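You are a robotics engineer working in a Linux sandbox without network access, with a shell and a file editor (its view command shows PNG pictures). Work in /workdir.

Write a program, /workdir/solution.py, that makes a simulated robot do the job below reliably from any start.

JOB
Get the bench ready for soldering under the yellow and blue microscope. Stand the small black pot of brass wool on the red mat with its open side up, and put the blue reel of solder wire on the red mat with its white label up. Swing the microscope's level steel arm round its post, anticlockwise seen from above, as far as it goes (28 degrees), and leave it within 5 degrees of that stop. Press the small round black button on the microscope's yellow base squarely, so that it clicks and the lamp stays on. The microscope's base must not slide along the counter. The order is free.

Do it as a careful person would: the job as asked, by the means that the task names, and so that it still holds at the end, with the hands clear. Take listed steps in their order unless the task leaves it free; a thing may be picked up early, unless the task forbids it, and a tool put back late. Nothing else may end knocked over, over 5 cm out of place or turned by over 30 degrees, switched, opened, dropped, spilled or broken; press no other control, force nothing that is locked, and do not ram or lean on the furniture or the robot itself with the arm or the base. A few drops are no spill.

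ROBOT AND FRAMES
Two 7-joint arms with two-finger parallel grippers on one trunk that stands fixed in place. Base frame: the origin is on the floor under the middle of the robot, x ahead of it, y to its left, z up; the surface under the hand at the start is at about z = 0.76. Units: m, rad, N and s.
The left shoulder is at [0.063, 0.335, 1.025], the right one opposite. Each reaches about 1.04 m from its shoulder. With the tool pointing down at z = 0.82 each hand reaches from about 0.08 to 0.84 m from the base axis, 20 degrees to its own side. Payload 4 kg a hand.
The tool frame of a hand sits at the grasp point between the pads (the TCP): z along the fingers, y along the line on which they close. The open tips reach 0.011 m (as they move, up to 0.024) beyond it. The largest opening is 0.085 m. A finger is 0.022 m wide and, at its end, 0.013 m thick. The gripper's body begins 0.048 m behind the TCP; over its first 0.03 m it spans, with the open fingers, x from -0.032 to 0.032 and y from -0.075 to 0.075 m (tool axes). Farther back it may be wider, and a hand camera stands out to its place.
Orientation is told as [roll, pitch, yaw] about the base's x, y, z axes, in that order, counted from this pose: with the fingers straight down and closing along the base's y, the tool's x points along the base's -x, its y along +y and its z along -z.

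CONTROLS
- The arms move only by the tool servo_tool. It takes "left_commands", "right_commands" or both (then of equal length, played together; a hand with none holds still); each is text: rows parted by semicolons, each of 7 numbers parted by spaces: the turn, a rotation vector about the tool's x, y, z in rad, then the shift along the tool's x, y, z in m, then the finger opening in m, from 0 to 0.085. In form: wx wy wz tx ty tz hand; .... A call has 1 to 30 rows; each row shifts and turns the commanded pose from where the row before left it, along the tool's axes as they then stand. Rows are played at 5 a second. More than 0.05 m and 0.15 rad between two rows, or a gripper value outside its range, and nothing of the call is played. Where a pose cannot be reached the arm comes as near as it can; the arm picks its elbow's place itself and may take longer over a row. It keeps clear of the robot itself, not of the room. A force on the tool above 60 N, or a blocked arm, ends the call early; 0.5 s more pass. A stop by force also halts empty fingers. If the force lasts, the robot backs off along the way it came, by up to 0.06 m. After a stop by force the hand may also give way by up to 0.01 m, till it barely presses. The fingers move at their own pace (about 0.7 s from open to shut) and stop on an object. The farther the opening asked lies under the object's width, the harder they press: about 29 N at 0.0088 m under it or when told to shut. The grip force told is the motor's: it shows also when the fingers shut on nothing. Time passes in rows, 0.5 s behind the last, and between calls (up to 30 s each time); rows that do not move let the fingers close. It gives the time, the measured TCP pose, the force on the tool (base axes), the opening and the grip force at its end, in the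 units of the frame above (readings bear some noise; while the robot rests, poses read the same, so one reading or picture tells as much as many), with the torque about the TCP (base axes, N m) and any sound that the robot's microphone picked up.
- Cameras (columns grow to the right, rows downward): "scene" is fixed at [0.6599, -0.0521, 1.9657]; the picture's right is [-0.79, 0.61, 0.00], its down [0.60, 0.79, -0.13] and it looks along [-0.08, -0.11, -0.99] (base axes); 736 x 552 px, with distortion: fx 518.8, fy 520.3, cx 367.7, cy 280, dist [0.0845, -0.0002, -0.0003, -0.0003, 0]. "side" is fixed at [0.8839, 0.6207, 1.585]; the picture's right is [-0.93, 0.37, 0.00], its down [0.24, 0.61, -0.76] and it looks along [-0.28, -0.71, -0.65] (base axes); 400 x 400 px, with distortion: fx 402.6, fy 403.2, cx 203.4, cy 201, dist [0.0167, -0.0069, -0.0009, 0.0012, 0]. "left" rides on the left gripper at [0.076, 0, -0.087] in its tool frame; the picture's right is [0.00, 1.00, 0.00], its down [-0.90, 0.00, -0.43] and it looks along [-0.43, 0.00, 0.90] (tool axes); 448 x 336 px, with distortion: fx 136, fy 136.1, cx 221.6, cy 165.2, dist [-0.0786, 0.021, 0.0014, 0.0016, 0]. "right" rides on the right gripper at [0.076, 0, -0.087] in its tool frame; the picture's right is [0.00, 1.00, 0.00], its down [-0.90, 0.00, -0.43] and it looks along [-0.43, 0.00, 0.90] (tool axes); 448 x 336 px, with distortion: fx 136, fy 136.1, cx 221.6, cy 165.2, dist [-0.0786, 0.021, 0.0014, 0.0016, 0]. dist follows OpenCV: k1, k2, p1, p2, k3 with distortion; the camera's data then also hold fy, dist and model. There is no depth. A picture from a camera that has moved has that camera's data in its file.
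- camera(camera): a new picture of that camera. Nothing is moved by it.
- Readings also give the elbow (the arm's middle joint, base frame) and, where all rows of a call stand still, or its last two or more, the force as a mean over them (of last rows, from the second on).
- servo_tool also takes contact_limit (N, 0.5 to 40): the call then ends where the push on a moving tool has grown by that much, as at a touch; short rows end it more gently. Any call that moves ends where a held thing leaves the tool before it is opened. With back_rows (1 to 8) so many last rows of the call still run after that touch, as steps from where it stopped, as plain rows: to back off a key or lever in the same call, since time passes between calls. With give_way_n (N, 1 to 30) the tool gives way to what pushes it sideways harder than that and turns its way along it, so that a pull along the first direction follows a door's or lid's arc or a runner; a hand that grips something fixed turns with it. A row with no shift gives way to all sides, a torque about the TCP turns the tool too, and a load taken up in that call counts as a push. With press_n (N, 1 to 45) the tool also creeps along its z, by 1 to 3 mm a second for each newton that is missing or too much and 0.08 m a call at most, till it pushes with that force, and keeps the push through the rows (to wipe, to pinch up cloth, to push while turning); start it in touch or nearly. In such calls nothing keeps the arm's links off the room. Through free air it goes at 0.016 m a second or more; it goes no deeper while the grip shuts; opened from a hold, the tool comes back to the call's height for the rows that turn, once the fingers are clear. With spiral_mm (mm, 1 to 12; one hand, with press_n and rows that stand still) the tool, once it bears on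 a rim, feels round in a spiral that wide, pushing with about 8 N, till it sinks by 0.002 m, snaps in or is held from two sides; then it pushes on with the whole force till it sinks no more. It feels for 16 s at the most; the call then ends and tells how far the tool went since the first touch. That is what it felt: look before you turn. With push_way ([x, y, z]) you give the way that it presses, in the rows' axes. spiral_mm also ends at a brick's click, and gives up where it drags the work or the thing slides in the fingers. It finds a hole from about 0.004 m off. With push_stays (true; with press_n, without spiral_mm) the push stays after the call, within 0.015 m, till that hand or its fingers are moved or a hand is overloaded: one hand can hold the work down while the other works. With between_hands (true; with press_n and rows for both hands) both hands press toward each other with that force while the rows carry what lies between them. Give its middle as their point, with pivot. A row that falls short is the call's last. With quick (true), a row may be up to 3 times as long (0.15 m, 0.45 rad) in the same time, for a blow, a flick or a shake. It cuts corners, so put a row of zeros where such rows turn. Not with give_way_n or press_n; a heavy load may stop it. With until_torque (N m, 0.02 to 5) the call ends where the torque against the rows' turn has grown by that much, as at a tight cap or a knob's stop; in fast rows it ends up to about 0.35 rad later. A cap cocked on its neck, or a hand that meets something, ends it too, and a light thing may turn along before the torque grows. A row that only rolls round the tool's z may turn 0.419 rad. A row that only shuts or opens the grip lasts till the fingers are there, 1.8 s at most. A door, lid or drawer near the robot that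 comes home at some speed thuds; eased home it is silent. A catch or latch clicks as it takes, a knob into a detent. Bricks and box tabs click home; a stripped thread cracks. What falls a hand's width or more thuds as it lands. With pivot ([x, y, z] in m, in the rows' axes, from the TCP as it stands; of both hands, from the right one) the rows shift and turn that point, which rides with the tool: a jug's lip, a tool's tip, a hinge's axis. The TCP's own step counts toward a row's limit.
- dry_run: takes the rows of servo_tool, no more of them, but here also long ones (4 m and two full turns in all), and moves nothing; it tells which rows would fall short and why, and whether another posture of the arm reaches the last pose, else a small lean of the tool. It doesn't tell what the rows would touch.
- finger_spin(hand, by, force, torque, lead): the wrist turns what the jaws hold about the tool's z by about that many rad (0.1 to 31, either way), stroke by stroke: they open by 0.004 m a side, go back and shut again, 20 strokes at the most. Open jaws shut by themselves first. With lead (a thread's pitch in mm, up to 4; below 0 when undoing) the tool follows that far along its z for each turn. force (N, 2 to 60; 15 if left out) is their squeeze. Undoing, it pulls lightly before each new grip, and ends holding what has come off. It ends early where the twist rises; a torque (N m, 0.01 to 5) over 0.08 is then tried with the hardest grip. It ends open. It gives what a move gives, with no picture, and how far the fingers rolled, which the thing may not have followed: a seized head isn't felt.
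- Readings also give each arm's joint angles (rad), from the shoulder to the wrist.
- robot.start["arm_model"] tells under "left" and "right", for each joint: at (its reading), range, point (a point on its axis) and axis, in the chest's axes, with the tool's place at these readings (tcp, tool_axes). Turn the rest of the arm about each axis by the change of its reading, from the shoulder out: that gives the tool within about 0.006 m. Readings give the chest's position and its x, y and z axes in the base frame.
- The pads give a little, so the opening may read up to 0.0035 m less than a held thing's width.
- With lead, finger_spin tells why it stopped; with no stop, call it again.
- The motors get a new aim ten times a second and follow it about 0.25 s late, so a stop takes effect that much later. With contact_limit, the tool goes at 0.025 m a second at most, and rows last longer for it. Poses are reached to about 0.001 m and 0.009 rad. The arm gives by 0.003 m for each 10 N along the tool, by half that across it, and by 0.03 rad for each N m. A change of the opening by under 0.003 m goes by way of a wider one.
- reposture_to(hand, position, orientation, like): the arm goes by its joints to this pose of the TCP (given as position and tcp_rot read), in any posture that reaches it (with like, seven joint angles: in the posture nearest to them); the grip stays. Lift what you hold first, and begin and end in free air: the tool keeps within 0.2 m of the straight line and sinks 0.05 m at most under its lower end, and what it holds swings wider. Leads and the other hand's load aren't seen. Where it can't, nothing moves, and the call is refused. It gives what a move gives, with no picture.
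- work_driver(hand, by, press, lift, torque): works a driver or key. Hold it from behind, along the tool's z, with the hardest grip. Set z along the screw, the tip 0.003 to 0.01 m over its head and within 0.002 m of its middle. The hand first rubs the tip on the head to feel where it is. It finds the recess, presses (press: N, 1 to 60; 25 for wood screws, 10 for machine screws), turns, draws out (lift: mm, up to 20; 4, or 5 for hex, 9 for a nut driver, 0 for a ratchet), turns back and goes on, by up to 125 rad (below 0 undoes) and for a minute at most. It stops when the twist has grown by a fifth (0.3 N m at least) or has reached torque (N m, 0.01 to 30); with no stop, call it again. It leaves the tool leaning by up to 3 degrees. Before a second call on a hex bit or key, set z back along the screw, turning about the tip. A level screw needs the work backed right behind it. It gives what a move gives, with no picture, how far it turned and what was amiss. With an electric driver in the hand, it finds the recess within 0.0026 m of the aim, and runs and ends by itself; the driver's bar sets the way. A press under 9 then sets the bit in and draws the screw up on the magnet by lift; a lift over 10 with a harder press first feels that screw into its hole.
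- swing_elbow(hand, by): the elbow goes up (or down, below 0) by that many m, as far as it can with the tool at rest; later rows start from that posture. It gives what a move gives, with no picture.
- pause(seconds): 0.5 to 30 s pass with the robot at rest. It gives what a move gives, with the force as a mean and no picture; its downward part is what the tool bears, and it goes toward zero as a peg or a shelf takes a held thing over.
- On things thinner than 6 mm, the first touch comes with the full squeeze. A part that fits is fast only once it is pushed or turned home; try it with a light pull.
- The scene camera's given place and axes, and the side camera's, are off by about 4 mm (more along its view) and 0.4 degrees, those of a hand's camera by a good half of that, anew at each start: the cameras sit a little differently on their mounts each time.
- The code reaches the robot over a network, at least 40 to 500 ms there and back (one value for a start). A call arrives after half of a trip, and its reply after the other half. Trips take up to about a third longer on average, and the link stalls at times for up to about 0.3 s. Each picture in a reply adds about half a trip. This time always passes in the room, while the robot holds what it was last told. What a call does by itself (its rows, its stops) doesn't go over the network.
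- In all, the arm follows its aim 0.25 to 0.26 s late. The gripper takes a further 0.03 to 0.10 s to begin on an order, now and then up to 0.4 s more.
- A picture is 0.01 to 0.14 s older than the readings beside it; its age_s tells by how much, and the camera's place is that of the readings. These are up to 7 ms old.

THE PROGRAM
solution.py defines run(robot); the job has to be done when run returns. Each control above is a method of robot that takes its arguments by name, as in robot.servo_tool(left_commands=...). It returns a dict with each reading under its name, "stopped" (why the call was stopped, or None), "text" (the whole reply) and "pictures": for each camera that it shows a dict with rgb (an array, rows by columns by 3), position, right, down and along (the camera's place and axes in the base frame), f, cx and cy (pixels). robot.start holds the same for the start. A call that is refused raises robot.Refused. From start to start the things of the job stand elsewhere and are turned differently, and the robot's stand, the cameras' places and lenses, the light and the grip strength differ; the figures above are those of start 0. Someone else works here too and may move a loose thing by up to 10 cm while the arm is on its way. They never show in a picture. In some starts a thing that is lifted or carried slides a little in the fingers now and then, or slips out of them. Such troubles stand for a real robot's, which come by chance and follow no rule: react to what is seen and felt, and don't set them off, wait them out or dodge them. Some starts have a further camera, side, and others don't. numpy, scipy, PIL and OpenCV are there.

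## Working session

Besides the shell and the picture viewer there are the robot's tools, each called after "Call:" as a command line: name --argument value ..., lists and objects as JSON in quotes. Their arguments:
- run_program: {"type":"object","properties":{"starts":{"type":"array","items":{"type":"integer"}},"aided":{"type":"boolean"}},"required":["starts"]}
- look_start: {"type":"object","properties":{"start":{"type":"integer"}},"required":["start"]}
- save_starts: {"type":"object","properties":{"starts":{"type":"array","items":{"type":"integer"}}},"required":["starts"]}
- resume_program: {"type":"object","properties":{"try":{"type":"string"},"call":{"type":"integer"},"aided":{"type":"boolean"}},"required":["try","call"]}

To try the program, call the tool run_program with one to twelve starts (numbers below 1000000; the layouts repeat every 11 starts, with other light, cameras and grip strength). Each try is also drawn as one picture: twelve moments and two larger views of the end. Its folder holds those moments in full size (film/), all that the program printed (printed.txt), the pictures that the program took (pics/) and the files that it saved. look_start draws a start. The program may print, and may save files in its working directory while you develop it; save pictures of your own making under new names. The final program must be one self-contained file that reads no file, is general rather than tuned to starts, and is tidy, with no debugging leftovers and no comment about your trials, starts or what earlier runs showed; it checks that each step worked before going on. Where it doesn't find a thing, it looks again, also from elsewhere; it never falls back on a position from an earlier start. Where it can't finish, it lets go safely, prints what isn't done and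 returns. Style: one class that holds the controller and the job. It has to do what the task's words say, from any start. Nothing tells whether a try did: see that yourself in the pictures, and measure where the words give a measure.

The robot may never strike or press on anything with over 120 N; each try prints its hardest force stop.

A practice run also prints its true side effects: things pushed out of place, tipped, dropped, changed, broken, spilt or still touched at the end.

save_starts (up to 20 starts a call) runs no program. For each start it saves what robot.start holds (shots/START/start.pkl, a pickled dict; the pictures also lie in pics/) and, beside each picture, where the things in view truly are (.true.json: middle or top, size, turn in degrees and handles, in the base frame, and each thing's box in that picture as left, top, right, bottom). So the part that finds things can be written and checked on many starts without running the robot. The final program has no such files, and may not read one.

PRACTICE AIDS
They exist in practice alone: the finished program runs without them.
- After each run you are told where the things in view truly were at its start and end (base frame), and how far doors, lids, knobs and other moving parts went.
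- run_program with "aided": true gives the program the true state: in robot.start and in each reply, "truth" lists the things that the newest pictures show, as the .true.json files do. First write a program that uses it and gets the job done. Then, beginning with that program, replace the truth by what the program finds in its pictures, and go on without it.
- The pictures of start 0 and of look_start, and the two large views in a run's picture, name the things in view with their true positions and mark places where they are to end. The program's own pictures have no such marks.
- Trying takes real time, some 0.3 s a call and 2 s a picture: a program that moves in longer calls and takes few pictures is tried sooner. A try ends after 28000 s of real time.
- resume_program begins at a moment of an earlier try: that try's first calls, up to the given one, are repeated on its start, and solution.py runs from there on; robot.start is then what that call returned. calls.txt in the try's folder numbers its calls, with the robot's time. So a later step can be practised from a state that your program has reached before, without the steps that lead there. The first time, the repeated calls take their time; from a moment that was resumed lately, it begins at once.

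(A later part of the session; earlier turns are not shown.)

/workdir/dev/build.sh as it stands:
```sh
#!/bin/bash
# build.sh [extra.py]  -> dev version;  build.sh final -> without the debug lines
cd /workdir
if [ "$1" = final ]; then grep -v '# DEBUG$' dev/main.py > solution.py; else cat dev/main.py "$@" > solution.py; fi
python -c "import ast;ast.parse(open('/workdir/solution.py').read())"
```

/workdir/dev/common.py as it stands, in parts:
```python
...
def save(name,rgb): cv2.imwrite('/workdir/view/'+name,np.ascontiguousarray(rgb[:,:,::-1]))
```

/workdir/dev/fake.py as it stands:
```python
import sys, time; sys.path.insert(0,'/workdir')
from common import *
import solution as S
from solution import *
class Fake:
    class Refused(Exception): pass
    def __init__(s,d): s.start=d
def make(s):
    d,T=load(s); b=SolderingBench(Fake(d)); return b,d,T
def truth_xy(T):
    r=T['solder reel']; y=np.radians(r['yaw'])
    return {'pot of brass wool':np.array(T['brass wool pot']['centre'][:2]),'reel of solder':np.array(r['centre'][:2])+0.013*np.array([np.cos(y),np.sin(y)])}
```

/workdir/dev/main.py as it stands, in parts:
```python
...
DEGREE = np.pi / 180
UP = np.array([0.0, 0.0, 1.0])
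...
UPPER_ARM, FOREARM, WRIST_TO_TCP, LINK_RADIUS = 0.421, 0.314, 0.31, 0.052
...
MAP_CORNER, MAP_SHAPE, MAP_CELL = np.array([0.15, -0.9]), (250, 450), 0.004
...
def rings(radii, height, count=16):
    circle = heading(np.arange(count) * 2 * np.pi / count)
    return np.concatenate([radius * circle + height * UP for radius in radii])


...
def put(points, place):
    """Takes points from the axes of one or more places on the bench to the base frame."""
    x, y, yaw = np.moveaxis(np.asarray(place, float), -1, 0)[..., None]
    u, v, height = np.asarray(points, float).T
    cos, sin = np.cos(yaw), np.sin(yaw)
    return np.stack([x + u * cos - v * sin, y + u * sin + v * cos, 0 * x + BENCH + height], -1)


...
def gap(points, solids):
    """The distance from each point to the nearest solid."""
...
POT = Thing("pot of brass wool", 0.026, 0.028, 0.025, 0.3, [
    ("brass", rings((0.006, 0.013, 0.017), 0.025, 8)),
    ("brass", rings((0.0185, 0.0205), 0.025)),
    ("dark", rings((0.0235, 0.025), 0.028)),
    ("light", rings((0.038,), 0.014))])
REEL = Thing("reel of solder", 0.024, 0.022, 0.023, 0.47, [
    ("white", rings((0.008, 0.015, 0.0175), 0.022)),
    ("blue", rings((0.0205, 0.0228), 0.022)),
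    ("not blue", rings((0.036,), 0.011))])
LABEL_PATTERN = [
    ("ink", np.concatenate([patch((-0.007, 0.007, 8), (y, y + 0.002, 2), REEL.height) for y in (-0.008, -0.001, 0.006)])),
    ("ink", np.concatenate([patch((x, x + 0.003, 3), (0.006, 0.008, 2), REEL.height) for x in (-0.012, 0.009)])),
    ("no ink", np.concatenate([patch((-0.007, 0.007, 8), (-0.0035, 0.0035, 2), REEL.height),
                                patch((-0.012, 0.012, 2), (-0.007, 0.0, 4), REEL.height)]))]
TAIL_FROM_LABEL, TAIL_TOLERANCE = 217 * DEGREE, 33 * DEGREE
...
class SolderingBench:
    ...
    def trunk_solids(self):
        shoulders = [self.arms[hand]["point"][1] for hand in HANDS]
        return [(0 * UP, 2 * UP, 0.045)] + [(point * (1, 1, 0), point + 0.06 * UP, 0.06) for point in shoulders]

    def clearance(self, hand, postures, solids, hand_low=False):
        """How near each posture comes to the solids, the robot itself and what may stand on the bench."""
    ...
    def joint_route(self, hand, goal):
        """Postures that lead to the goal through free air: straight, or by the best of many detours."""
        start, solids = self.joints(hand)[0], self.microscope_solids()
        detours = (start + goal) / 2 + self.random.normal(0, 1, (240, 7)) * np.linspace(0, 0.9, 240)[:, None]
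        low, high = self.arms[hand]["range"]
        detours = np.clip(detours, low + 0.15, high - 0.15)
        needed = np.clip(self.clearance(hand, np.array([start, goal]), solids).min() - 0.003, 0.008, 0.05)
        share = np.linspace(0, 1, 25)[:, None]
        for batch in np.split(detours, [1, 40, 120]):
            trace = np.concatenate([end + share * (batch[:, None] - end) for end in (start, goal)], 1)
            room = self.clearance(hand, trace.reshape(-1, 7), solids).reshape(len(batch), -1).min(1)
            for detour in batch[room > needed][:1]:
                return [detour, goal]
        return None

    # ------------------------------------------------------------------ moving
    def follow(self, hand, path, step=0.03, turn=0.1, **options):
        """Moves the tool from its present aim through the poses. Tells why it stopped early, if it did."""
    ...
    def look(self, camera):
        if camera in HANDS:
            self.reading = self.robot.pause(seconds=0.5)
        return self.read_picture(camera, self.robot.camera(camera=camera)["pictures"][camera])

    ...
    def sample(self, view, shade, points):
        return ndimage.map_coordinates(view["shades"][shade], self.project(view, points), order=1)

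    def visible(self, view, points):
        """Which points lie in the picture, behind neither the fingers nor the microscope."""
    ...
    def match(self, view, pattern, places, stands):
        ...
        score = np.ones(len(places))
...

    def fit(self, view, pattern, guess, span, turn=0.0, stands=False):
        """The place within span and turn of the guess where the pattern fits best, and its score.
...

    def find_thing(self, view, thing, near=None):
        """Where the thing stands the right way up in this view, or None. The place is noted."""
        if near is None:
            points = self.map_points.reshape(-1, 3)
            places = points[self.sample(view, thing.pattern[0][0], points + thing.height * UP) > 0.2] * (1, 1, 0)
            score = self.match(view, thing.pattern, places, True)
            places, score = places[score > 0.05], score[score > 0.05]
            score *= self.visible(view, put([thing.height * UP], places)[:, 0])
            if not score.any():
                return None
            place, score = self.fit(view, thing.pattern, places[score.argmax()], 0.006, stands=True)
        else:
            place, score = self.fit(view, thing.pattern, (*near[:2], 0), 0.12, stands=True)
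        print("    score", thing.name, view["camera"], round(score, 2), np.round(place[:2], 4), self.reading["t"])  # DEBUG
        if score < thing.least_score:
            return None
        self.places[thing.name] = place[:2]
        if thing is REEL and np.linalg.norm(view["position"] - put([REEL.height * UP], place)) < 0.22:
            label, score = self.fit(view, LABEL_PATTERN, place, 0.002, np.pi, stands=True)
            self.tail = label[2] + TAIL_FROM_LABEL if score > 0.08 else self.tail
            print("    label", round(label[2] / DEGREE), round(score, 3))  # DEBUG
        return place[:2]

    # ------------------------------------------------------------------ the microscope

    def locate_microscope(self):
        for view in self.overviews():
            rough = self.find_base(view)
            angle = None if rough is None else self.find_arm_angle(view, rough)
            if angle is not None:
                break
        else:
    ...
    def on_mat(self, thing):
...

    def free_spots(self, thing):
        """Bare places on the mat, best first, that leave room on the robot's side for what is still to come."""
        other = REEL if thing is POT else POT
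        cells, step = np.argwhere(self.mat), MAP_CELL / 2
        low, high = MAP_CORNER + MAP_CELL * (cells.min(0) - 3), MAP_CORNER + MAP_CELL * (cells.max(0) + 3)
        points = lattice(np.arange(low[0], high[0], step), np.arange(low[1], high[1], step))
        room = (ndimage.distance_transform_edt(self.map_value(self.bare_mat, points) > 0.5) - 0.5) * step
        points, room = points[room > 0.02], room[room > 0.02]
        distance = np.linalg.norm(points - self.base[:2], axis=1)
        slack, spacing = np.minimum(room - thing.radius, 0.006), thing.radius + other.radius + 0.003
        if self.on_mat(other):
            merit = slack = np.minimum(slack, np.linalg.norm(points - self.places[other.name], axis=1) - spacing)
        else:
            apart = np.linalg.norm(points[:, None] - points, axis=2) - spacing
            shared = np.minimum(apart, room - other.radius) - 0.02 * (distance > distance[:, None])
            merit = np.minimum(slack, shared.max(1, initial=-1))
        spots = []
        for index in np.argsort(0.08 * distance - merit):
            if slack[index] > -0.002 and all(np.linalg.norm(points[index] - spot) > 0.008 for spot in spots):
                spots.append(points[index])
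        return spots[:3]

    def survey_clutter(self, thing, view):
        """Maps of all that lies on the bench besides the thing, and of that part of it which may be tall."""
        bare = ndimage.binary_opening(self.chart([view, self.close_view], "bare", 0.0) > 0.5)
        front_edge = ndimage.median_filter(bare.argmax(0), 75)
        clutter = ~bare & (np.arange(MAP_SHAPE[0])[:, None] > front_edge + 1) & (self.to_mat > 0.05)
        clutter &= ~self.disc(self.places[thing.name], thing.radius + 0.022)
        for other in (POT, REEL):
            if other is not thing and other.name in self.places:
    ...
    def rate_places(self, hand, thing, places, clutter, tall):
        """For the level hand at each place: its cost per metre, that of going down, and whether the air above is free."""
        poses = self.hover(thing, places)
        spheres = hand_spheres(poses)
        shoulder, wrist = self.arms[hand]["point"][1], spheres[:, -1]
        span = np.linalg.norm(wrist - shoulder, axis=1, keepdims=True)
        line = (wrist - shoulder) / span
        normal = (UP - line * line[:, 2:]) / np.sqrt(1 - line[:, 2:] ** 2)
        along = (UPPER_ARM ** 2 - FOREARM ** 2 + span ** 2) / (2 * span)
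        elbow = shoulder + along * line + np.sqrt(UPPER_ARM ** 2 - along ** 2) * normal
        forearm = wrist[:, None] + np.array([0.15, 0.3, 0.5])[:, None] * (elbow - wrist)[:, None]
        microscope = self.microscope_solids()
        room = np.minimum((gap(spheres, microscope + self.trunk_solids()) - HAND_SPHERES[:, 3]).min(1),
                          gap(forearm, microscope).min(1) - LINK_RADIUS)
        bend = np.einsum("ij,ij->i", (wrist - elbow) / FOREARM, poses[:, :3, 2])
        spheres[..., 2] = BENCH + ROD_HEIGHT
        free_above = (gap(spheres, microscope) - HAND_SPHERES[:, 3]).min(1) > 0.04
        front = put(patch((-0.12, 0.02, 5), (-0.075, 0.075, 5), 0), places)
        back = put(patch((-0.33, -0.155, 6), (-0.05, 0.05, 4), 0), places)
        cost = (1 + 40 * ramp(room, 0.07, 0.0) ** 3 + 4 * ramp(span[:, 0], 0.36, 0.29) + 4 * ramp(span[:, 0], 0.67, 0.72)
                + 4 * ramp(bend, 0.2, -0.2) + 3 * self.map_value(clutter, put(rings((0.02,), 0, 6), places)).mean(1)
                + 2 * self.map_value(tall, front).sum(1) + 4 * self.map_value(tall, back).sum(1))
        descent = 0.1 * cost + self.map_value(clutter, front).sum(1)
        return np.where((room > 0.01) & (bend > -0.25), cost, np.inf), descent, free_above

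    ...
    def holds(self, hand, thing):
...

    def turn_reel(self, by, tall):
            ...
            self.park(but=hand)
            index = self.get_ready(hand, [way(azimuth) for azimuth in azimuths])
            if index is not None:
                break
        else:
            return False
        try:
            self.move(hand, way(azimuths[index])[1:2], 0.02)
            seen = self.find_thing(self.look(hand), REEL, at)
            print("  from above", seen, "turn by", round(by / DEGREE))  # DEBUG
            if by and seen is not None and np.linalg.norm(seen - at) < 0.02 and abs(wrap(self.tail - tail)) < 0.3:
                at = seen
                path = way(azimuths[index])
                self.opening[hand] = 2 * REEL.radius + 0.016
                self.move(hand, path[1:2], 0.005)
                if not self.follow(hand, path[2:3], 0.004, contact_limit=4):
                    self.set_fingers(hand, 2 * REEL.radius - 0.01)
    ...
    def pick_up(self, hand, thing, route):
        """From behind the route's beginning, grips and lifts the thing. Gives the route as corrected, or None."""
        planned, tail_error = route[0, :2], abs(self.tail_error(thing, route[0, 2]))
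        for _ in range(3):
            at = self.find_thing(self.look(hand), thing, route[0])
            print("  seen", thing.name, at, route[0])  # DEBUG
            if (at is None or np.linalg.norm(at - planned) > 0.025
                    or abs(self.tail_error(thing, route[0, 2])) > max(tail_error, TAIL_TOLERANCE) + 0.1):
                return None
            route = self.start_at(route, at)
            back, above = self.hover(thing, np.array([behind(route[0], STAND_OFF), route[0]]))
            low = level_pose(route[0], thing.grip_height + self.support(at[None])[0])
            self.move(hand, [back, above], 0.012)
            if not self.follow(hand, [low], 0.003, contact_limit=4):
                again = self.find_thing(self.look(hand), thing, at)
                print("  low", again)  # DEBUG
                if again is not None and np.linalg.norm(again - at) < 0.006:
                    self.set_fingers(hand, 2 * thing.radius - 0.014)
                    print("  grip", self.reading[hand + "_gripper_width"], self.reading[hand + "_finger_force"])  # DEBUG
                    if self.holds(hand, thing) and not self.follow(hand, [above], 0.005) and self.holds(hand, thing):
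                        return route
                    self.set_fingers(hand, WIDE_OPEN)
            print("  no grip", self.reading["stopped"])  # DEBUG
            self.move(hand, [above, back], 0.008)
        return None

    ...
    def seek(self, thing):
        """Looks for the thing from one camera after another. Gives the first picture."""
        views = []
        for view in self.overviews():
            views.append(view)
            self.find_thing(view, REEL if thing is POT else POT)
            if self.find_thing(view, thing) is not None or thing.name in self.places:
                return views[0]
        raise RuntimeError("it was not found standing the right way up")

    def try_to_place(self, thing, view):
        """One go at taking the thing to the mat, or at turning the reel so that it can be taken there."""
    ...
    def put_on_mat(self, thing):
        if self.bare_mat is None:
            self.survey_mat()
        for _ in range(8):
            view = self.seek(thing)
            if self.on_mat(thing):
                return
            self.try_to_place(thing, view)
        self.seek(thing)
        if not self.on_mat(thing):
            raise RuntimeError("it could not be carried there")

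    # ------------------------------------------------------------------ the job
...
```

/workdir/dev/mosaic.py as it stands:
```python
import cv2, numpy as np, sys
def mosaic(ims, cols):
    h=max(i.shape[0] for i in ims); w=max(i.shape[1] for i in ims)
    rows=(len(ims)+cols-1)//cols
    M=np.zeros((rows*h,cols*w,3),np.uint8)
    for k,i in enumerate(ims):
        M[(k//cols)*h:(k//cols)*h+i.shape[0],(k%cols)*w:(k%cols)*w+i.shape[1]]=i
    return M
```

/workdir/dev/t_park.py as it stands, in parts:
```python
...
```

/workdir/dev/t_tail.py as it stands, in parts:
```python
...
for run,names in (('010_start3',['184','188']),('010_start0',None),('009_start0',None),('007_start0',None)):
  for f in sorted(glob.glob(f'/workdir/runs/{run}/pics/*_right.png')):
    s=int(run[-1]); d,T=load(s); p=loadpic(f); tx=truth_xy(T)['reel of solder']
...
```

View /workdir/view/a.png

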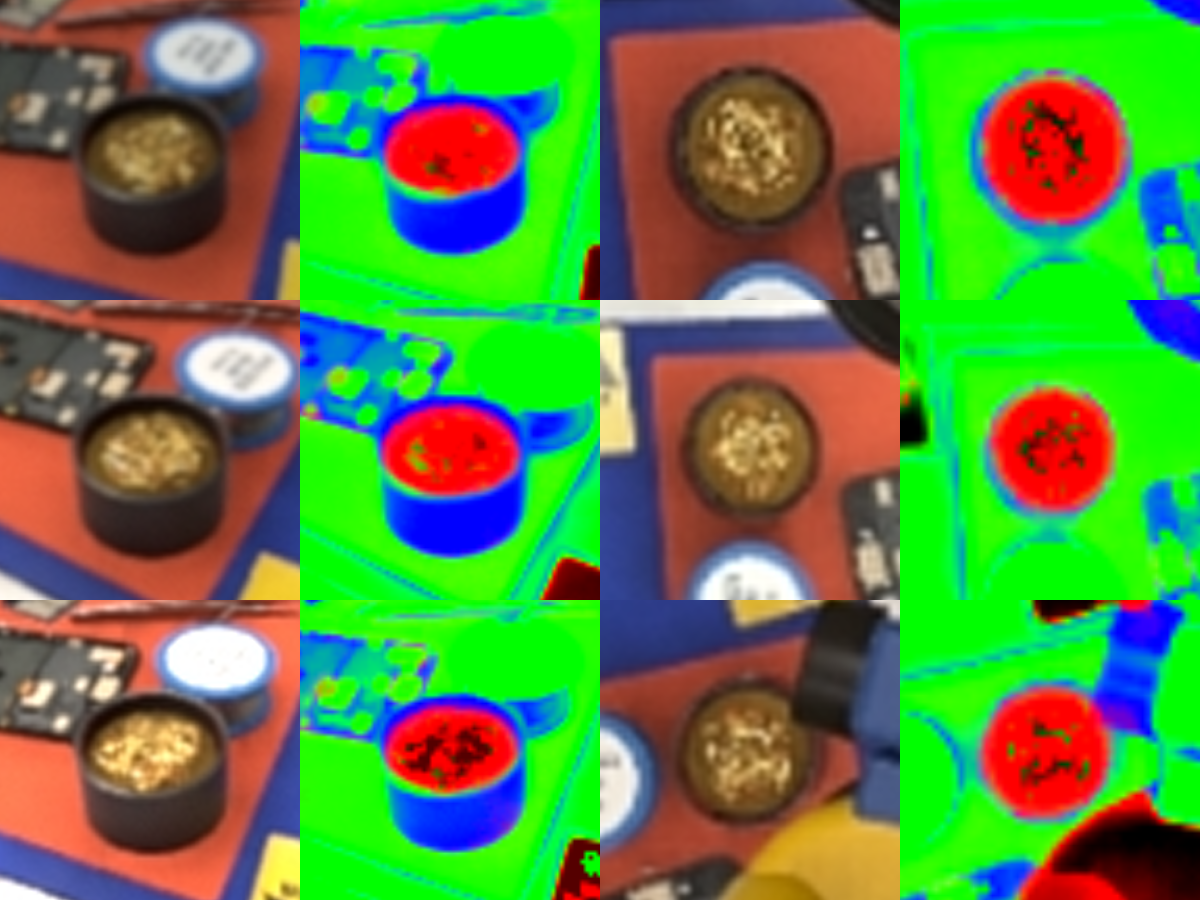

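```bash
cd /workdir/dev; python - <<'E'
s=open('main.py').read()
def rep(a,b,n=1):
    global s
    assert s.count(a)==n,(a,s.count(a))
    s=s.replace(a,b)
rep('''        needed = np.clip(self.clearance(hand, np.array([start, goal]), solids).min() - 0.003, 0.008, 0.05)
        share = np.linspace(0, 1, 25)[:, None]
        for batch in np.split(detours, [1, 40, 120]):
            trace = np.concatenate([end + share * (batch[:, None] - end) for end in (start, goal)], 1)
            room = self.clearance(hand, trace.reshape(-1, 7), solids).reshape(len(batch), -1).min(1)
            for detour in batch[room > needed][:1]:
                return [detour, goal]
        return None
''','''        ends = np.array([start, goal])
        room_at_ends = self.clearance(hand, ends, solids)
        share = np.linspace(0, 1, 25)[:, None]
        for batch in np.split(detours, [1, 40, 120]):
            trace = np.concatenate([end + share * (batch[:, None] - end) for end in ends], 1).reshape(-1, 7)
            from_ends = np.abs(trace[:, None] - ends).max(2)
            needed = np.minimum((room_at_ends - 0.003 + 0.02 * from_ends).min(1), 0.045)
            free = (self.clearance(hand, trace, solids) > needed).reshape(len(batch), -1).all(1)
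            if free.any():
                return [batch[free.argmax()], goal]
        return None
''')
rep('''gap(forearm, microscope).min(1) - LINK_RADIUS)''','''gap(forearm, microscope + self.trunk_solids()[:1]).min(1) - LINK_RADIUS)''')
rep('''np.array([0.15, 0.3, 0.5])[:, None] * (elbow - wrist)''','''np.array([0.15, 0.3, 0.5, 0.75, 1])[:, None] * (elbow - wrist)''')
a=s.index('    def find_thing'); b=s.index('    # ------------------------------------------------------------------ the microscope')
s=s[:a]+'''    def note_thing(self, view, thing, guess, span, expected):
        """Looks round the guess for the thing, the right way up, and notes its place. Gives the place, or None."""
        place, score = self.fit(view, thing.pattern, (*guess[:2], 0), span, stands=True)
        print("    score", thing.name, view["camera"], round(score, 2), np.round(place[:2], 4), self.reading["t"])  # DEBUG
        as_expected = expected and np.linalg.norm(place[:2] - guess[:2]) < 0.015
        if score < thing.least_score * (0.6 if as_expected else 1):
            return None
        self.places[thing.name] = place[:2]
        if thing is REEL and np.linalg.norm(view["position"] - put([REEL.height * UP], place)) < 0.22:
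            label, score = self.fit(view, LABEL_PATTERN, place, 0.002, np.pi, stands=True)
            self.tail = label[2] + TAIL_FROM_LABEL if score > 0.06 else self.tail
            print("    label", round(label[2] / DEGREE), round(score, 3))  # DEBUG
        return place[:2]

    def find_close_by(self, hand, thing, guess):
        return self.note_thing(self.look(hand), thing, guess, 0.12, expected=True)

    def find_on_bench(self, view, thing):
        """Tells whether the thing's place is known: it is as noted, unless this view shows otherwise."""
        if thing.name in self.places:
            noted = (*self.places[thing.name], 0)
            hidden = not self.visible(view, put(rings((thing.radius + 0.012,), thing.height), noted)).all()
            if hidden or self.fit(view, thing.pattern, noted, 0.009, stands=True)[1] > 0.6 * thing.least_score:
                return True
            del self.places[thing.name]
        points = self.map_points.reshape(-1, 3)
        places = points[self.sample(view, thing.pattern[0][0], points + thing.height * UP) > 0.2] * (1, 1, 0)
        score = self.match(view, thing.pattern, places, True)
        places, score = places[score > 0.05], score[score > 0.05]
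        score *= self.visible(view, put([thing.height * UP], places)[:, 0])
        return score.any() and self.note_thing(view, thing, places[score.argmax()], 0.006, expected=False) is not None

'''+s[b:]
rep("self.find_thing(self.look(hand), REEL, at)","self.find_close_by(hand, REEL, at)",2)
rep("self.find_thing(self.look(hand), thing, ","self.find_close_by(hand, thing, ",3)
rep('''            self.find_thing(view, REEL if thing is POT else POT)
            if self.find_thing(view, thing) is not None or thing.name in self.places:
''','''            self.find_on_bench(view, REEL if thing is POT else POT)
            if self.find_on_bench(view, thing):
''')
rep('''    def free_spots(self, thing):
        """Bare places on the mat, best first, that leave room on the robot's side for what is still to come."""
''','''    def rate_mat(self, thing):
        """Bare points on the mat, the thing's room to spare at each, and that with the other thing put in after it."""
''')
rep('''            merit = np.minimum(slack, shared.max(1, initial=-1))
        spots = []
        for index in np.argsort(0.08 * distance - merit):
''','''            merit = np.minimum(slack, shared.max(1, initial=-1))
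        return points, slack, merit

    def well_placed(self, thing):
        points, _, merit = self.rate_mat(thing)
        near = np.linalg.norm(points - self.places[thing.name], axis=1) < MAP_CELL
        print("  merit", thing.name, merit[near].max(initial=-1), merit.max())  # DEBUG
        return merit[near].max(initial=-1) > merit.max(initial=0) - 0.007

    def free_spots(self, thing):
        points, slack, merit = self.rate_mat(thing)
        spots = []
        for index in np.argsort(0.08 * np.linalg.norm(points - self.base[:2], axis=1) - merit):
''')
rep('''        for _ in range(8):
            view = self.seek(thing)
            if self.on_mat(thing):
                return
            self.try_to_place(thing, view)
        self.seek(thing)
        if not self.on_mat(thing):
            raise RuntimeError("it could not be carried there")
''','''        view, corrections = self.seek(thing), 0
        for _ in range(10):
            if self.on_mat(thing):
                corrections += 1
                if corrections > 2 or self.well_placed(thing):
                    return
            self.try_to_place(thing, view)
            view = self.seek(thing)
        if not self.on_mat(thing):
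            raise RuntimeError("it could not be carried there")
''')
rep('''                    if self.holds(hand, thing) and not self.follow(hand, [above], 0.005) and self.holds(hand, thing):
                        return route
''','''                    if self.holds(hand, thing) and not self.follow(hand, [above], 0.005) and self.holds(hand, thing):
                        return route
                    print("  lost", self.reading["stopped"], self.reading.get("heard"), self.reading[hand + "_gripper_width"], self.reading[hand + "_position"])  # DEBUG
''')
open('main.py','w').write(s)
E
./build.sh; python t_park.py | tail -12
```

```text
 0.03283725 0.05400207 0.07815887]
upper [0.0507538  0.05917542 0.07479551 0.09587301 0.12082943 0.14848459
 0.17802558 0.20890655 0.24076016]
route [[ 1.32  0.23  0.6   1.42 -2.33 -1.78  1.62]
 [ 1.33 -0.3   1.7   1.24 -2.79 -1.78  2.57]]
0.8987374305725098
route [[ 1.33  0.23  0.61  1.42 -2.33 -1.78  1.63]
 [ 1.33 -0.29  1.71  1.24 -2.79 -1.78  2.58]]
0.9553167819976807
route [[ 1.32  0.2   0.55  1.42 -2.3  -1.79  1.59]
 [ 1.32 -0.35  1.61  1.24 -2.72 -1.8   2.51]]
0.9745886325836182
```

Call:
run_program --starts '[2,5,6,7]' --aided true

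```text
start 2: the program ran to its end; ended at 507 s after 242 calls; force stops 0; side effects: none; picture: runs/013_start2/film.png
truly, at the start (base frame, m): brass wool pot middle [0.408, -0.343, 0.774], turned -179.0 degrees; red silicone mat middle [0.887, 0.064, 0.764], turned 90.0 degrees; solder reel middle [0.383, 0.091, 0.771], turned -172.0 degrees; microscope arm middle [0.724, -0.173, 1.021], turned to 0.0 degrees (shut 0.0, open 28.0); microscope lamp key middle [0.59, -0.175, 0.783], slid to -0.0 (shut 0.0, open 0.002); microscope stand middle [0.65, -0.235, 0.93], turned 90.0 degrees; stock bottle cap middle [0.52, -0.485, 0.894], turned 90.0 degrees; brass wool middle [0.408, -0.343, 0.779], slid to -0.0 (shut 0.0, open 0.011); alcohol stock bottle middle [0.52, -0.485, 0.829], turned 90.0 degrees; white parts tray middle [0.535, 0.09, 0.766], turned 90.0 degrees; glass wash dish middle [0.519, -0.39, 0.775], turned 90.0 degrees
truly, at the end (base frame, m): brass wool pot middle [0.825, -0.022, 0.779], turned -88.0 degrees; red silicone mat middle [0.887, 0.064, 0.764], turned 90.0 degrees; solder reel middle [0.892, -0.036, 0.776], turned 158.0 degrees; microscope arm middle [0.674, -0.132, 1.021], turned to 23.7 degrees (shut 0.0, open 28.0); microscope lamp key middle [0.59, -0.175, 0.783], slid to -0.0 (shut 0.0, open 0.002); microscope stand middle [0.65, -0.235, 0.93], turned 90.0 degrees; stock bottle cap middle [0.52, -0.485, 0.894], turned 90.0 degrees
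truly, parts that move: microscope arm turns from 0 (shut) to 28 (open) degrees: 0 at the start, 0 to 28 on the way, 23.7 at the end; microscope lamp key slides from 0 (shut) to 2 (open) mm: -0 at the start, -0 to 1.2 on the way, -0 at the end; brass wool slides from 0 (shut) to 11 (open) mm: -0 at the start, -0 to 0.3 on the way, -0 at the end; meter dial turns from 0 (shut) to 90 (open) degrees: 0 at the start, 0 to 0 on the way, 0 at the end; focus knob turns from 0 (shut) to 300 (open) degrees: -0 at the start, -0 to -0 on the way, -0 at the end; microscope head slides from 0 (shut) to 40 (open) mm: -0 at the start, -0 to -0 on the way, -0 at the end; holder's sprung jaw slides from 0 (shut) to 36 (open) mm: 2.7 at the start, 2.7 to 2.7 on the way, 2.7 at the end; steel tweezers arm turns from 0 (shut) to 6 (open) degrees: 0 at the start, 0 to 0 on the way, 0 at the end
61.989568671599585 148.5
  arm angle 61.9913987320868 153.6
short 4.070454878952612
Done: swinging the microscope's arm.
    score pot of brass wool scene 0.73 [ 0.4083 -0.344 ] 153.6
    score reel of solder scene 0.89 [0.3684 0.0863] 153.6
    score reel of solder right 0.81 [0.3703 0.0917] 173.1
    label -172 0.535
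  from above [0.37028024 0.09168366] turn by 0
plans reel of solder right [0.3703 0.0917] [0.2836 0.2416] [(2.65, 100, 20, 7), (2.67, 95, 20, 7), (3.07, 85, 20, 7)]
    score reel of solder right 0.8 [0.3713 0.0892] 207.2
    label -172 0.59
  from above [0.3713313  0.08917992] turn by 55
  top grip 0.0476 18.4
  turned None
    score reel of solder right 0.82 [0.3723 0.0902] 221.1
    label -117 0.608
plans reel of solder right [0.3723 0.0902] [0.2836 0.2416] [(1.68, 100, 20, 7), (1.69, 95, 20, 7), (2.07, 85, 20, 7)]
    score reel of solder right 0.85 [0.3726 0.0906] 264.6
    label -116 0.591
  seen reel of solder [0.37256386 0.09059954] [0.3723313  0.09017992 1.74456095]
    score reel of solder right 0.91 [0.3726 0.091 ] 271.2
    label -117 0.651
  low [0.37256386 0.09099841]
  grip 0.0475 22.3
  carried None 0.0472 [0.8758, -0.0333, 0.8028]
  down True [0.8761, -0.0331, 0.7886] [-0.4, -0.9, 0.6]
    score reel of solder right 0.51 [ 0.8804 -0.0323] 308.4
    label 159 0.467
  left at [ 0.88035483 -0.03229676]
  merit reel of solder 0.006 0.006
Done: putting the reel on the mat.
plans pot of brass wool right [ 0.4083 -0.344 ] [0.2236 0.2476] [(1.17, -70, 25, 7), (1.25, -65, 25, 7), (1.46, -60, 25, 7), (1.76, -90, 25, 7), (2.16, -100, 25, 7)]
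    score pot of brass wool right 0.32 [ 0.4237 -0.3905] 370.0
  seen pot of brass wool [ 0.42369365 -0.39051294] [ 0.40832824 -0.344      -1.22173048]
    score pot of brass wool right 0.32 [ 0.4232 -0.3907] 374.7
  left at [ 0.4231715  -0.39072124]
plans pot of brass wool right [ 0.4232 -0.3907] [0.2236 0.2476] [(3.2, -70, 15, 7), (3.39, -75, 15, 7), (4.19, -85, 15, 7)]
    score pot of brass wool right 0.44 [ 0.4243 -0.3929] 427.4
  seen pot of brass wool [ 0.4243255  -0.39290027] [ 0.4231715  -0.39072124 -1.22173048]
    score pot of brass wool right 0.45 [ 0.4238 -0.3926] 433.9
  low [ 0.42376274 -0.39259003]
  grip 0.05 23.0
  carried None 0.0494 [0.8144, -0.0238, 0.8045]
  down True [0.815, -0.0245, 0.795] [0.5, -0.1, 0.8]
    score pot of brass wool right 0.33 [ 0.8247 -0.0219] 472.4
  left at [ 0.82471829 -0.02191209]
  merit pot of brass wool 0.006 0.006
Done: putting the pot on the mat.

start 5: the program ran to its end; ended at 419 s after 208 calls; force stops 0; side effects: none; picture: runs/013_start5/film.png
truly, at the start (base frame, m): brass wool pot middle [0.323, -0.471, 0.774], turned -2.0 degrees; red silicone mat middle [0.887, 0.014, 0.764], turned 90.0 degrees; solder reel middle [0.405, -0.145, 0.771], turned -167.0 degrees; microscope arm middle [0.724, -0.223, 1.021], turned to 0.0 degrees (shut 0.0, open 28.0); microscope lamp key middle [0.59, -0.225, 0.783], slid to -0.0 (shut 0.0, open 0.002); microscope stand middle [0.65, -0.285, 0.93], turned 90.0 degrees; stock bottle cap middle [0.52, -0.535, 0.894], turned 90.0 degrees; brass wool middle [0.323, -0.471, 0.779], slid to -0.0 (shut 0.0, open 0.011); white parts tray middle [0.535, 0.04, 0.766], turned 90.0 degrees; green scrap tray middle [0.535, 0.15, 0.766], turned 90.0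 degrees
truly, at the end (base frame, m): brass wool pot middle [0.822, -0.073, 0.779], turned 124.0 degrees; red silicone mat middle [0.887, 0.014, 0.764], turned 90.0 degrees; solder reel middle [0.892, -0.079, 0.776], turned 168.0 degrees; microscope arm middle [0.674, -0.182, 1.021], turned to 23.7 degrees (shut 0.0, open 28.0); microscope lamp key middle [0.59, -0.225, 0.783], slid to -0.0 (shut 0.0, open 0.002); microscope stand middle [0.65, -0.285, 0.93], turned 90.0 degrees; stock bottle cap middle [0.52, -0.535, 0.894], turned 90.0 degrees; alcohol stock bottle middle [0.52, -0.535, 0.829], turned 90.0 degrees; screen warmer plug middle [0.53, 0.595, 0.801], turned 90.0 degrees
truly, parts that move: microscope arm turns from 0 (shut) to 28 (open) degrees: 0 at the start, 0 to 28 on the way, 23.7 at the end; microscope lamp key slides from 0 (shut) to 2 (open) mm: -0 at the start, -0 to 1.2 on the way, -0 at the end; brass wool slides from 0 (shut) to 11 (open) mm: -0 at the start, -0 to -0 on the way, -0 at the end; meter dial turns from 0 (shut) to 90 (open) degrees: 0 at the start, 0 to 0 on the way, 0 at the end; focus knob turns from 0 (shut) to 300 (open) degrees: -0 at the start, -0 to -0 on the way, -0 at the end; microscope head slides from 0 (shut) to 40 (open) mm: -0 at the start, -0 to -0 on the way, -0 at the end; holder's sprung jaw slides from 0 (shut) to 36 (open) mm: 2.7 at the start, 2.7 to 2.7 on the way, 2.7 at the end; steel tweezers arm turns from 0 (shut) to 6 (open) degrees: 0 at the start, 0 to 0 on the way, 0 at the end
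[ 0.6008 -0.3206  0.0026] 38.472927960433545
button [ 0.589  -0.2255  0.    ] 0.8638616780261259
pressed click, click [0.5888, -0.2263, 0.8068] [-0.4, 0.5, 1.2]
lamp True 1.3007878
Done: switching the lamp on.
  swing 28.0 2.76
  arm angle 62.565781252285426 133.9
  arm angle 61.97469853567935 138.8
  arm angle 61.97514861577507 143.6
short 4.423980410460395
Done: swinging the microscope's arm.
    score pot of brass wool scene 0.7 [ 0.3256 -0.473 ] 143.6
    score reel of solder scene 0.88 [ 0.3934 -0.1505] 143.6
    score reel of solder right 0.85 [ 0.3919 -0.1474] 161.8
    label -166 0.689
  from above [ 0.39193194 -0.14736377] turn by 0
plans reel of solder right [ 0.3919 -0.1474] [0.2812 0.2446] [(2.44, -50, 25, 7), (2.49, -60, 25, 7), (2.59, -65, 25, 7), (2.83, -75, 25, 7), (2.84, -40, 25, 7)]
    score reel of solder right 0.89 [ 0.3929 -0.1478] 188.5
    label -166 0.695
  from above [ 0.39293194 -0.14784172] turn by -101
  top grip 0.0474 30.3
  turned None
    score reel of solder right 0.88 [ 0.3936 -0.1491] 204.0
    label 93 0.582
plans reel of solder right [ 0.3936 -0.1491] [0.2812 0.2446] [(1.42, -50, 25, 7), (1.49, -60, 25, 7), (1.58, -65, 25, 7), (1.79, -40, 25, 7)]
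    score reel of solder right 0.9 [ 0.3951 -0.1491] 245.8
    label 93 0.615
  seen reel of solder [ 0.39506211 -0.14907476] [ 0.39355008 -0.14907476 -0.87179882]
    score reel of solder right 0.96 [ 0.3944 -0.1487] 251.9
    label 94 0.673
  low [ 0.39439168 -0.14869071]
  grip 0.0474 38.0
  carried None 0.0474 [0.874, -0.0771, 0.8029]
  down True [0.8747, -0.0785, 0.7885] [-0.1, 0.2, 0.9]
    score reel of solder right 0.71 [ 0.8804 -0.0752] 287.1
    label 169 0.5
  left at [ 0.88044335 -0.07519332]
  merit reel of solder 0.006 0.006
Done: putting the reel on the mat.
plans pot of brass wool right [ 0.3256 -0.473 ] [0.2212 0.2466] [(1.34, -105, 20, 7), (1.36, -115, 20, 7), (1.4, -120, 20, 7), (1.53, -95, 20, 7)]
    score pot of brass wool right 0.61 [ 0.3241 -0.472 ] 337.7
  seen pot of brass wool [ 0.32410599 -0.472     ] [ 0.32562356 -0.473      -1.8318352 ]
    score pot of brass wool right 0.77 [ 0.3238 -0.472 ] 343.8
  low [ 0.32378395 -0.47196997]
  grip 0.0498 37.7
  carried None 0.0498 [0.8165, -0.0767, 0.8038]
  down True [0.8157, -0.0757, 0.7912] [0.9, -0.4, 0.2]
    score pot of brass wool right 0.36 [ 0.8221 -0.0738] 383.0
  left at [ 0.82213026 -0.0738079 ]
  merit pot of brass wool 0.005000000000000001 0.005000000000000001
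Done: putting the pot on the mat.

start 6: the program ran to its end; ended at 580 s after 298 calls; force stops 0; side effects: none; picture: runs/013_start6/film.png
truly, at the start (base frame, m): brass wool pot middle [0.278, -0.168, 0.774], turned 124.0 degrees; red silicone mat middle [0.887, 0.014, 0.764], turned 90.0 degrees; solder reel middle [0.337, -0.33, 0.771], turned -49.0 degrees; microscope arm middle [0.724, -0.223, 1.021], turned to 0.0 degrees (shut 0.0, open 28.0); microscope lamp key middle [0.59, -0.225, 0.783], slid to -0.0 (shut 0.0, open 0.002); microscope stand middle [0.65, -0.285, 0.93], turned 90.0 degrees; white parts tray middle [0.535, 0.04, 0.766], turned 90.0 degrees; green scrap tray middle [0.535, 0.15, 0.766], turned 90.0 degrees; holder's sprung jaw middle [0.635, 0.039, 0.776], slid to 0.0027 (shut 0.0, open 0.036); navy donor board middle [0.635, 0.011, 0.769], turned 90.0 degrees; board holder middle [0.635, 0.03, 0.769], turned 90.0 degrees; blue precision screwdriver middle [0.565, -0.075, 0.763], turned 178.0 degrees
truly, at the end (base frame, m): brass wool pot middle [0.829, -0.063, 0.781], turned 48.0 degrees; red silicone mat middle [0.887, 0.014, 0.764], turned 90.0 degrees; solder reel middle [0.897, -0.078, 0.776], turned 159.0 degrees; microscope arm middle [0.674, -0.182, 1.021], turned to 23.7 degrees (shut 0.0, open 28.0); microscope lamp key middle [0.59, -0.225, 0.783], slid to -0.0 (shut 0.0, open 0.002); microscope stand middle [0.65, -0.285, 0.93], turned 90.0 degrees; stock bottle cap middle [0.52, -0.535, 0.894], turned 90.0 degrees; alcohol stock bottle middle [0.52, -0.535, 0.829], turned 90.0 degrees; screen warmer plug middle [0.53, 0.595, 0.801], turned 90.0 degrees
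truly, parts that move: microscope arm turns from 0 (shut) to 28 (open) degrees: 0 at the start, 0 to 28 on the way, 23.7 at the end; microscope lamp key slides from 0 (shut) to 2 (open) mm: -0 at the start, -0 to 1.2 on the way, -0 at the end; holder's sprung jaw slides from 0 (shut) to 36 (open) mm: 2.7 at the start, 2.7 to 2.7 on the way, 2.7 at the end; meter dial turns from 0 (shut) to 90 (open) degrees: 0 at the start, 0 to 0 on the way, 0 at the end; brass wool slides from 0 (shut) to 11 (open) mm: -0 at the start, -0 to -0 on the way, -0 at the end; focus knob turns from 0 (shut) to 300 (open) degrees: -0 at the start, -0 to -0 on the way, -0 at the end; microscope head slides from 0 (shut) to 40 (open) mm: -0 at the start, -0 to -0 on the way, -0 at the end; steel tweezers arm turns from 0 (shut) to 6 (open) degrees: 0 at the start, 0 to 0 on the way, 0 at the end
 swing 5.6 2.97
  arm angle 61.04598621865727 211.1
  arm angle 60.47955481654767 216.1
  arm angle 60.462748322924675 221.1
short 5.28938549958765
  swing 5.29 1.8
  swing 5.59 2.79
  arm angle 60.88379041808563 276.8
  arm angle 60.46703468457251 281.9
  arm angle 60.45831744612554 286.9
short 5.293816376386792
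NOT done: swinging the microscope's arm: it rests 5.3 degrees from where its stop should be.
    score pot of brass wool scene 0.69 [ 0.2816 -0.1665] 286.9
    score reel of solder scene 0.88 [ 0.349  -0.3374] 286.9
    score reel of solder right 0.84 [ 0.3436 -0.3401] 301.9
    label -48 0.667
  from above [ 0.34355105 -0.34012112] turn by 0
plans reel of solder right [ 0.3436 -0.3401] [0.2826 0.2451] [(2.94, -110, 20, 7), (3.09, -120, 20, 7), (3.22, 60, 20, 7), (3.24, -105, 20, 7), (3.37, 70, 20, 7)]
    score reel of solder right 0.85 [ 0.345  -0.3381] 328.4
    label -49 0.666
  from above [ 0.34503635 -0.33812112] turn by 81
  top grip 0.0472 25.9
  turned None
    score reel of solder right 0.83 [ 0.3431 -0.3381] 343.1
    label 32 0.704
plans reel of solder right [ 0.3431 -0.3381] [0.2826 0.2451] [(1.98, -110, 20, 7), (2.1, -120, 20, 7), (2.32, -130, 20, 7), (2.42, -135, 20, 7)]
    score reel of solder right 0.89 [ 0.347  -0.3385] 388.6
    label 31 0.6
  seen reel of solder [ 0.34704008 -0.33848545] [ 0.34314121 -0.33808236 -1.91899637]
    score reel of solder right 0.95 [ 0.3473 -0.3375] 394.9
    label 32 0.722
  low [ 0.34725951 -0.33748545]
  grip 0.0475 31.6
  carried None 0.0475 [0.8783, -0.0757, 0.802]
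  down True [0.8782, -0.0758, 0.7885] [0.0, -0.3, 0.7]
    score reel of solder right 0.73 [ 0.8842 -0.0719] 436.4
    label 159 0.427
  left at [ 0.8842497  -0.07186775]
  merit reel of solder 0.006 0.006
Done: putting the reel on the mat.
plans pot of brass wool right [ 0.2816 -0.1665] [0.2246 0.2571] [(1.41, 110, 30, 7), (1.49, 115, 30, 7), (1.53, -80, 30, 7), (1.63, -85, 30, 7), (1.74, 100, 30, 7)]
    score pot of brass wool right 0.62 [ 0.2773 -0.1703] 504.6
  seen pot of brass wool [ 0.27731735 -0.17025513] [ 0.28164307 -0.16648638  1.91985439]
    score pot of brass wool right 0.84 [ 0.2773 -0.1703] 511.0
  low [ 0.27731735 -0.17025513]
  grip 0.0508 31.9
  carried None 0.0508 [0.82, -0.0669, 0.8047]
  down True [0.8207, -0.0665, 0.7942] [-0.2, -0.4, -0.2]
    score pot of brass wool right 0.44 [ 0.827  -0.0617] 547.0
  left at [ 0.82700016 -0.06170226]
  merit pot of brass wool 0.006 0.006
Done: putting the pot on the mat.

start 7: the program ran to its end; ended at 602 s after 295 calls; force stops 0; side effects: none; picture: runs/013_start7/film.png
truly, at the start (base frame, m): brass wool pot middle [0.258, -0.169, 0.774], turned 109.0 degrees; red silicone mat middle [0.887, 0.164, 0.764], turned 90.0 degrees; solder reel middle [0.365, -0.144, 0.771], turned -60.0 degrees; microscope arm middle [0.723, -0.073, 1.021], turned to 0.0 degrees (shut 0.0, open 28.0); microscope lamp key middle [0.59, -0.075, 0.783], slid to -0.0 (shut 0.0, open 0.002); microscope stand middle [0.65, -0.135, 0.93], turned 90.0 degrees; stock bottle cap middle [0.52, -0.385, 0.894], turned 90.0 degrees; brass wool middle [0.258, -0.169, 0.779], slid to -0.0 (shut 0.0, open 0.011)
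truly, at the end (base frame, m): brass wool pot middle [0.824, 0.078, 0.779], turned -177.0 degrees; red silicone mat middle [0.887, 0.164, 0.764], turned 90.0 degrees; solder reel middle [0.896, 0.067, 0.776], turned 160.0 degrees; microscope arm middle [0.674, -0.032, 1.021], turned to 23.7 degrees (shut 0.0, open 28.0); microscope lamp key middle [0.59, -0.075, 0.783], slid to -0.0 (shut 0.0, open 0.002); microscope stand middle [0.65, -0.135, 0.93], turned 90.0 degrees; stock bottle cap middle [0.52, -0.385, 0.894], turned 90.0 degrees
truly, parts that move: microscope arm turns from 0 (shut) to 28 (open) degrees: 0 at the start, 0 to 28 on the way, 23.7 at the end; microscope lamp key slides from 0 (shut) to 2 (open) mm: -0 at the start, -0 to 1.2 on the way, -0 at the end; brass wool slides from 0 (shut) to 11 (open) mm: -0 at the start, -0 to -0 on the way, -0 at the end; meter dial turns from 0 (shut) to 90 (open) degrees: 0 at the start, 0 to 0 on the way, 0 at the end; focus knob turns from 0 (shut) to 300 (open) degrees: -0 at the start, -0 to -0 on the way, -0 at the end; microscope head slides from 0 (shut) to 40 (open) mm: -0 at the start, -0 to -0 on the way, -0 at the end; holder's sprung jaw slides from 0 (shut) to 36 (open) mm: 2.7 at the start, 2.7 to 2.7 on the way, 2.7 at the end; steel tweezers arm turns from 0 (shut) to 6 (open) degrees: 0 at the start, 0 to 0 on the way, 0 at the end
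rests 5.0 degrees from where its stop should be.
    score pot of brass wool scene 0.7 [ 0.2544 -0.173 ] 263.1
    score reel of solder scene 0.9 [ 0.3679 -0.1584] 263.1
    score reel of solder right 0.82 [ 0.3719 -0.1561] 281.1
    label -58 0.624
  from above [ 0.37188653 -0.15606002] turn by 0
plans reel of solder right [ 0.3719 -0.1561] [0.2836 0.2435] [(3.06, 95, 20, 7), (3.15, -75, 20, 7), (3.16, -70, 20, 7), (3.25, -80, 20, 7), (3.47, 85, 20, 7)]
    score reel of solder right 0.74 [ 0.3709 -0.1571] 309.1
    label -60 0.608
  from above [ 0.37088653 -0.15706002] turn by -64
  top grip 0.0471 33.4
  turned None
    score reel of solder right 0.87 [ 0.3707 -0.1581] 324.0
    label -124 0.623
plans reel of solder right [ 0.3707 -0.1581] [0.2836 0.2435] [(2.05, 95, 20, 7), (2.47, 85, 20, 7)]
    score reel of solder right 0.82 [ 0.3723 -0.1576] 368.2
    label -125 0.553
  seen reel of solder [ 0.37225371 -0.15759856] [ 0.37065221 -0.15806002  1.65806279]
    score reel of solder right 0.9 [ 0.3725 -0.1574] 374.6
    label -124 0.602
  low [ 0.37251213 -0.15737065]
  grip 0.0476 38.0
  carried None 0.0476 [0.8744, 0.0677, 0.8028]
  down True [0.8753, 0.0681, 0.7882] [0.1, 0.5, 1.1]
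    score reel of solder right 0.55 [0.8836 0.07  ] 415.7
    label 163 0.518
  left at [0.88355646 0.06996642]
  merit reel of solder 0.006 0.006
Done: putting the reel on the mat.
plans pot of brass wool right [ 0.2544 -0.173 ] [0.2236 0.2475] [(1.46, -80, 20, 7), (1.5, -75, 20, 7), (1.56, 115, 20, 7), (1.69, 110, 20, 7), (1.71, -95, 20, 7)]
    score pot of brass wool right 0.34 [ 0.3518 -0.166 ] 483.3
  seen pot of brass wool [ 0.35179924 -0.1660291 ] [ 0.25442172 -0.173      -1.30889943]
    score pot of brass wool right 0.33 [ 0.3515 -0.1654] 487.8
  left at [ 0.35153606 -0.16538341]
plans pot of brass wool right [ 0.3515 -0.1654] [0.2236 0.2475] [(1.19, -60, 15, 7), (1.35, -70, 15, 7), (1.46, -75, 15, 7), (1.54, 95, 15, 7), (1.62, 105, 15, 7)]
    score pot of brass wool right 0.48 [ 0.3548 -0.1663] 529.3
  seen pot of brass wool [ 0.35480892 -0.16632051] [ 0.35153606 -0.16538341 -1.04642925]
    score pot of brass wool right 0.57 [ 0.3548 -0.1673] 535.7
  low [ 0.35477605 -0.16732051]
  grip 0.0511 38.0
  carried None 0.0511 [0.8157, 0.0754, 0.8053]
  down True [0.8146, 0.0756, 0.7901] [0.0, 0.5, 0.4]
    score pot of brass wool right 0.32 [0.8215 0.0771] 574.2
  left at [0.82145256 0.07710549]
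  merit pot of brass wool 0.006 0.006
Done: putting the pot on the mat.
```

```bash
cd /workdir/dev; python - <<'E'
from common import *
ims=[]
for run,idx in (('013_start2',(-8,-6,-5,-4,-3,-2,-1)),('013_start7',(-8,-6,-5)),('013_start6',(-2,-1))):
    F=sorted(glob.glob(f'/workdir/runs/{run}/pics/*_right.png'))
    for i in idx:
        im=cv2.resize(cv2.imread(F[i])[100:260,145:305,::-1],None,fx=2.6,fy=2.6,interpolation=cv2.INTER_CUBIC).copy()
        cv2.putText(im,run[-6:]+' '+os.path.basename(F[i])[:3],(4,16),0,0.55,(255,255,0),2); ims.append(im)
save('a.png',mosaic(ims,4))
E
```

```text
(no output)
```

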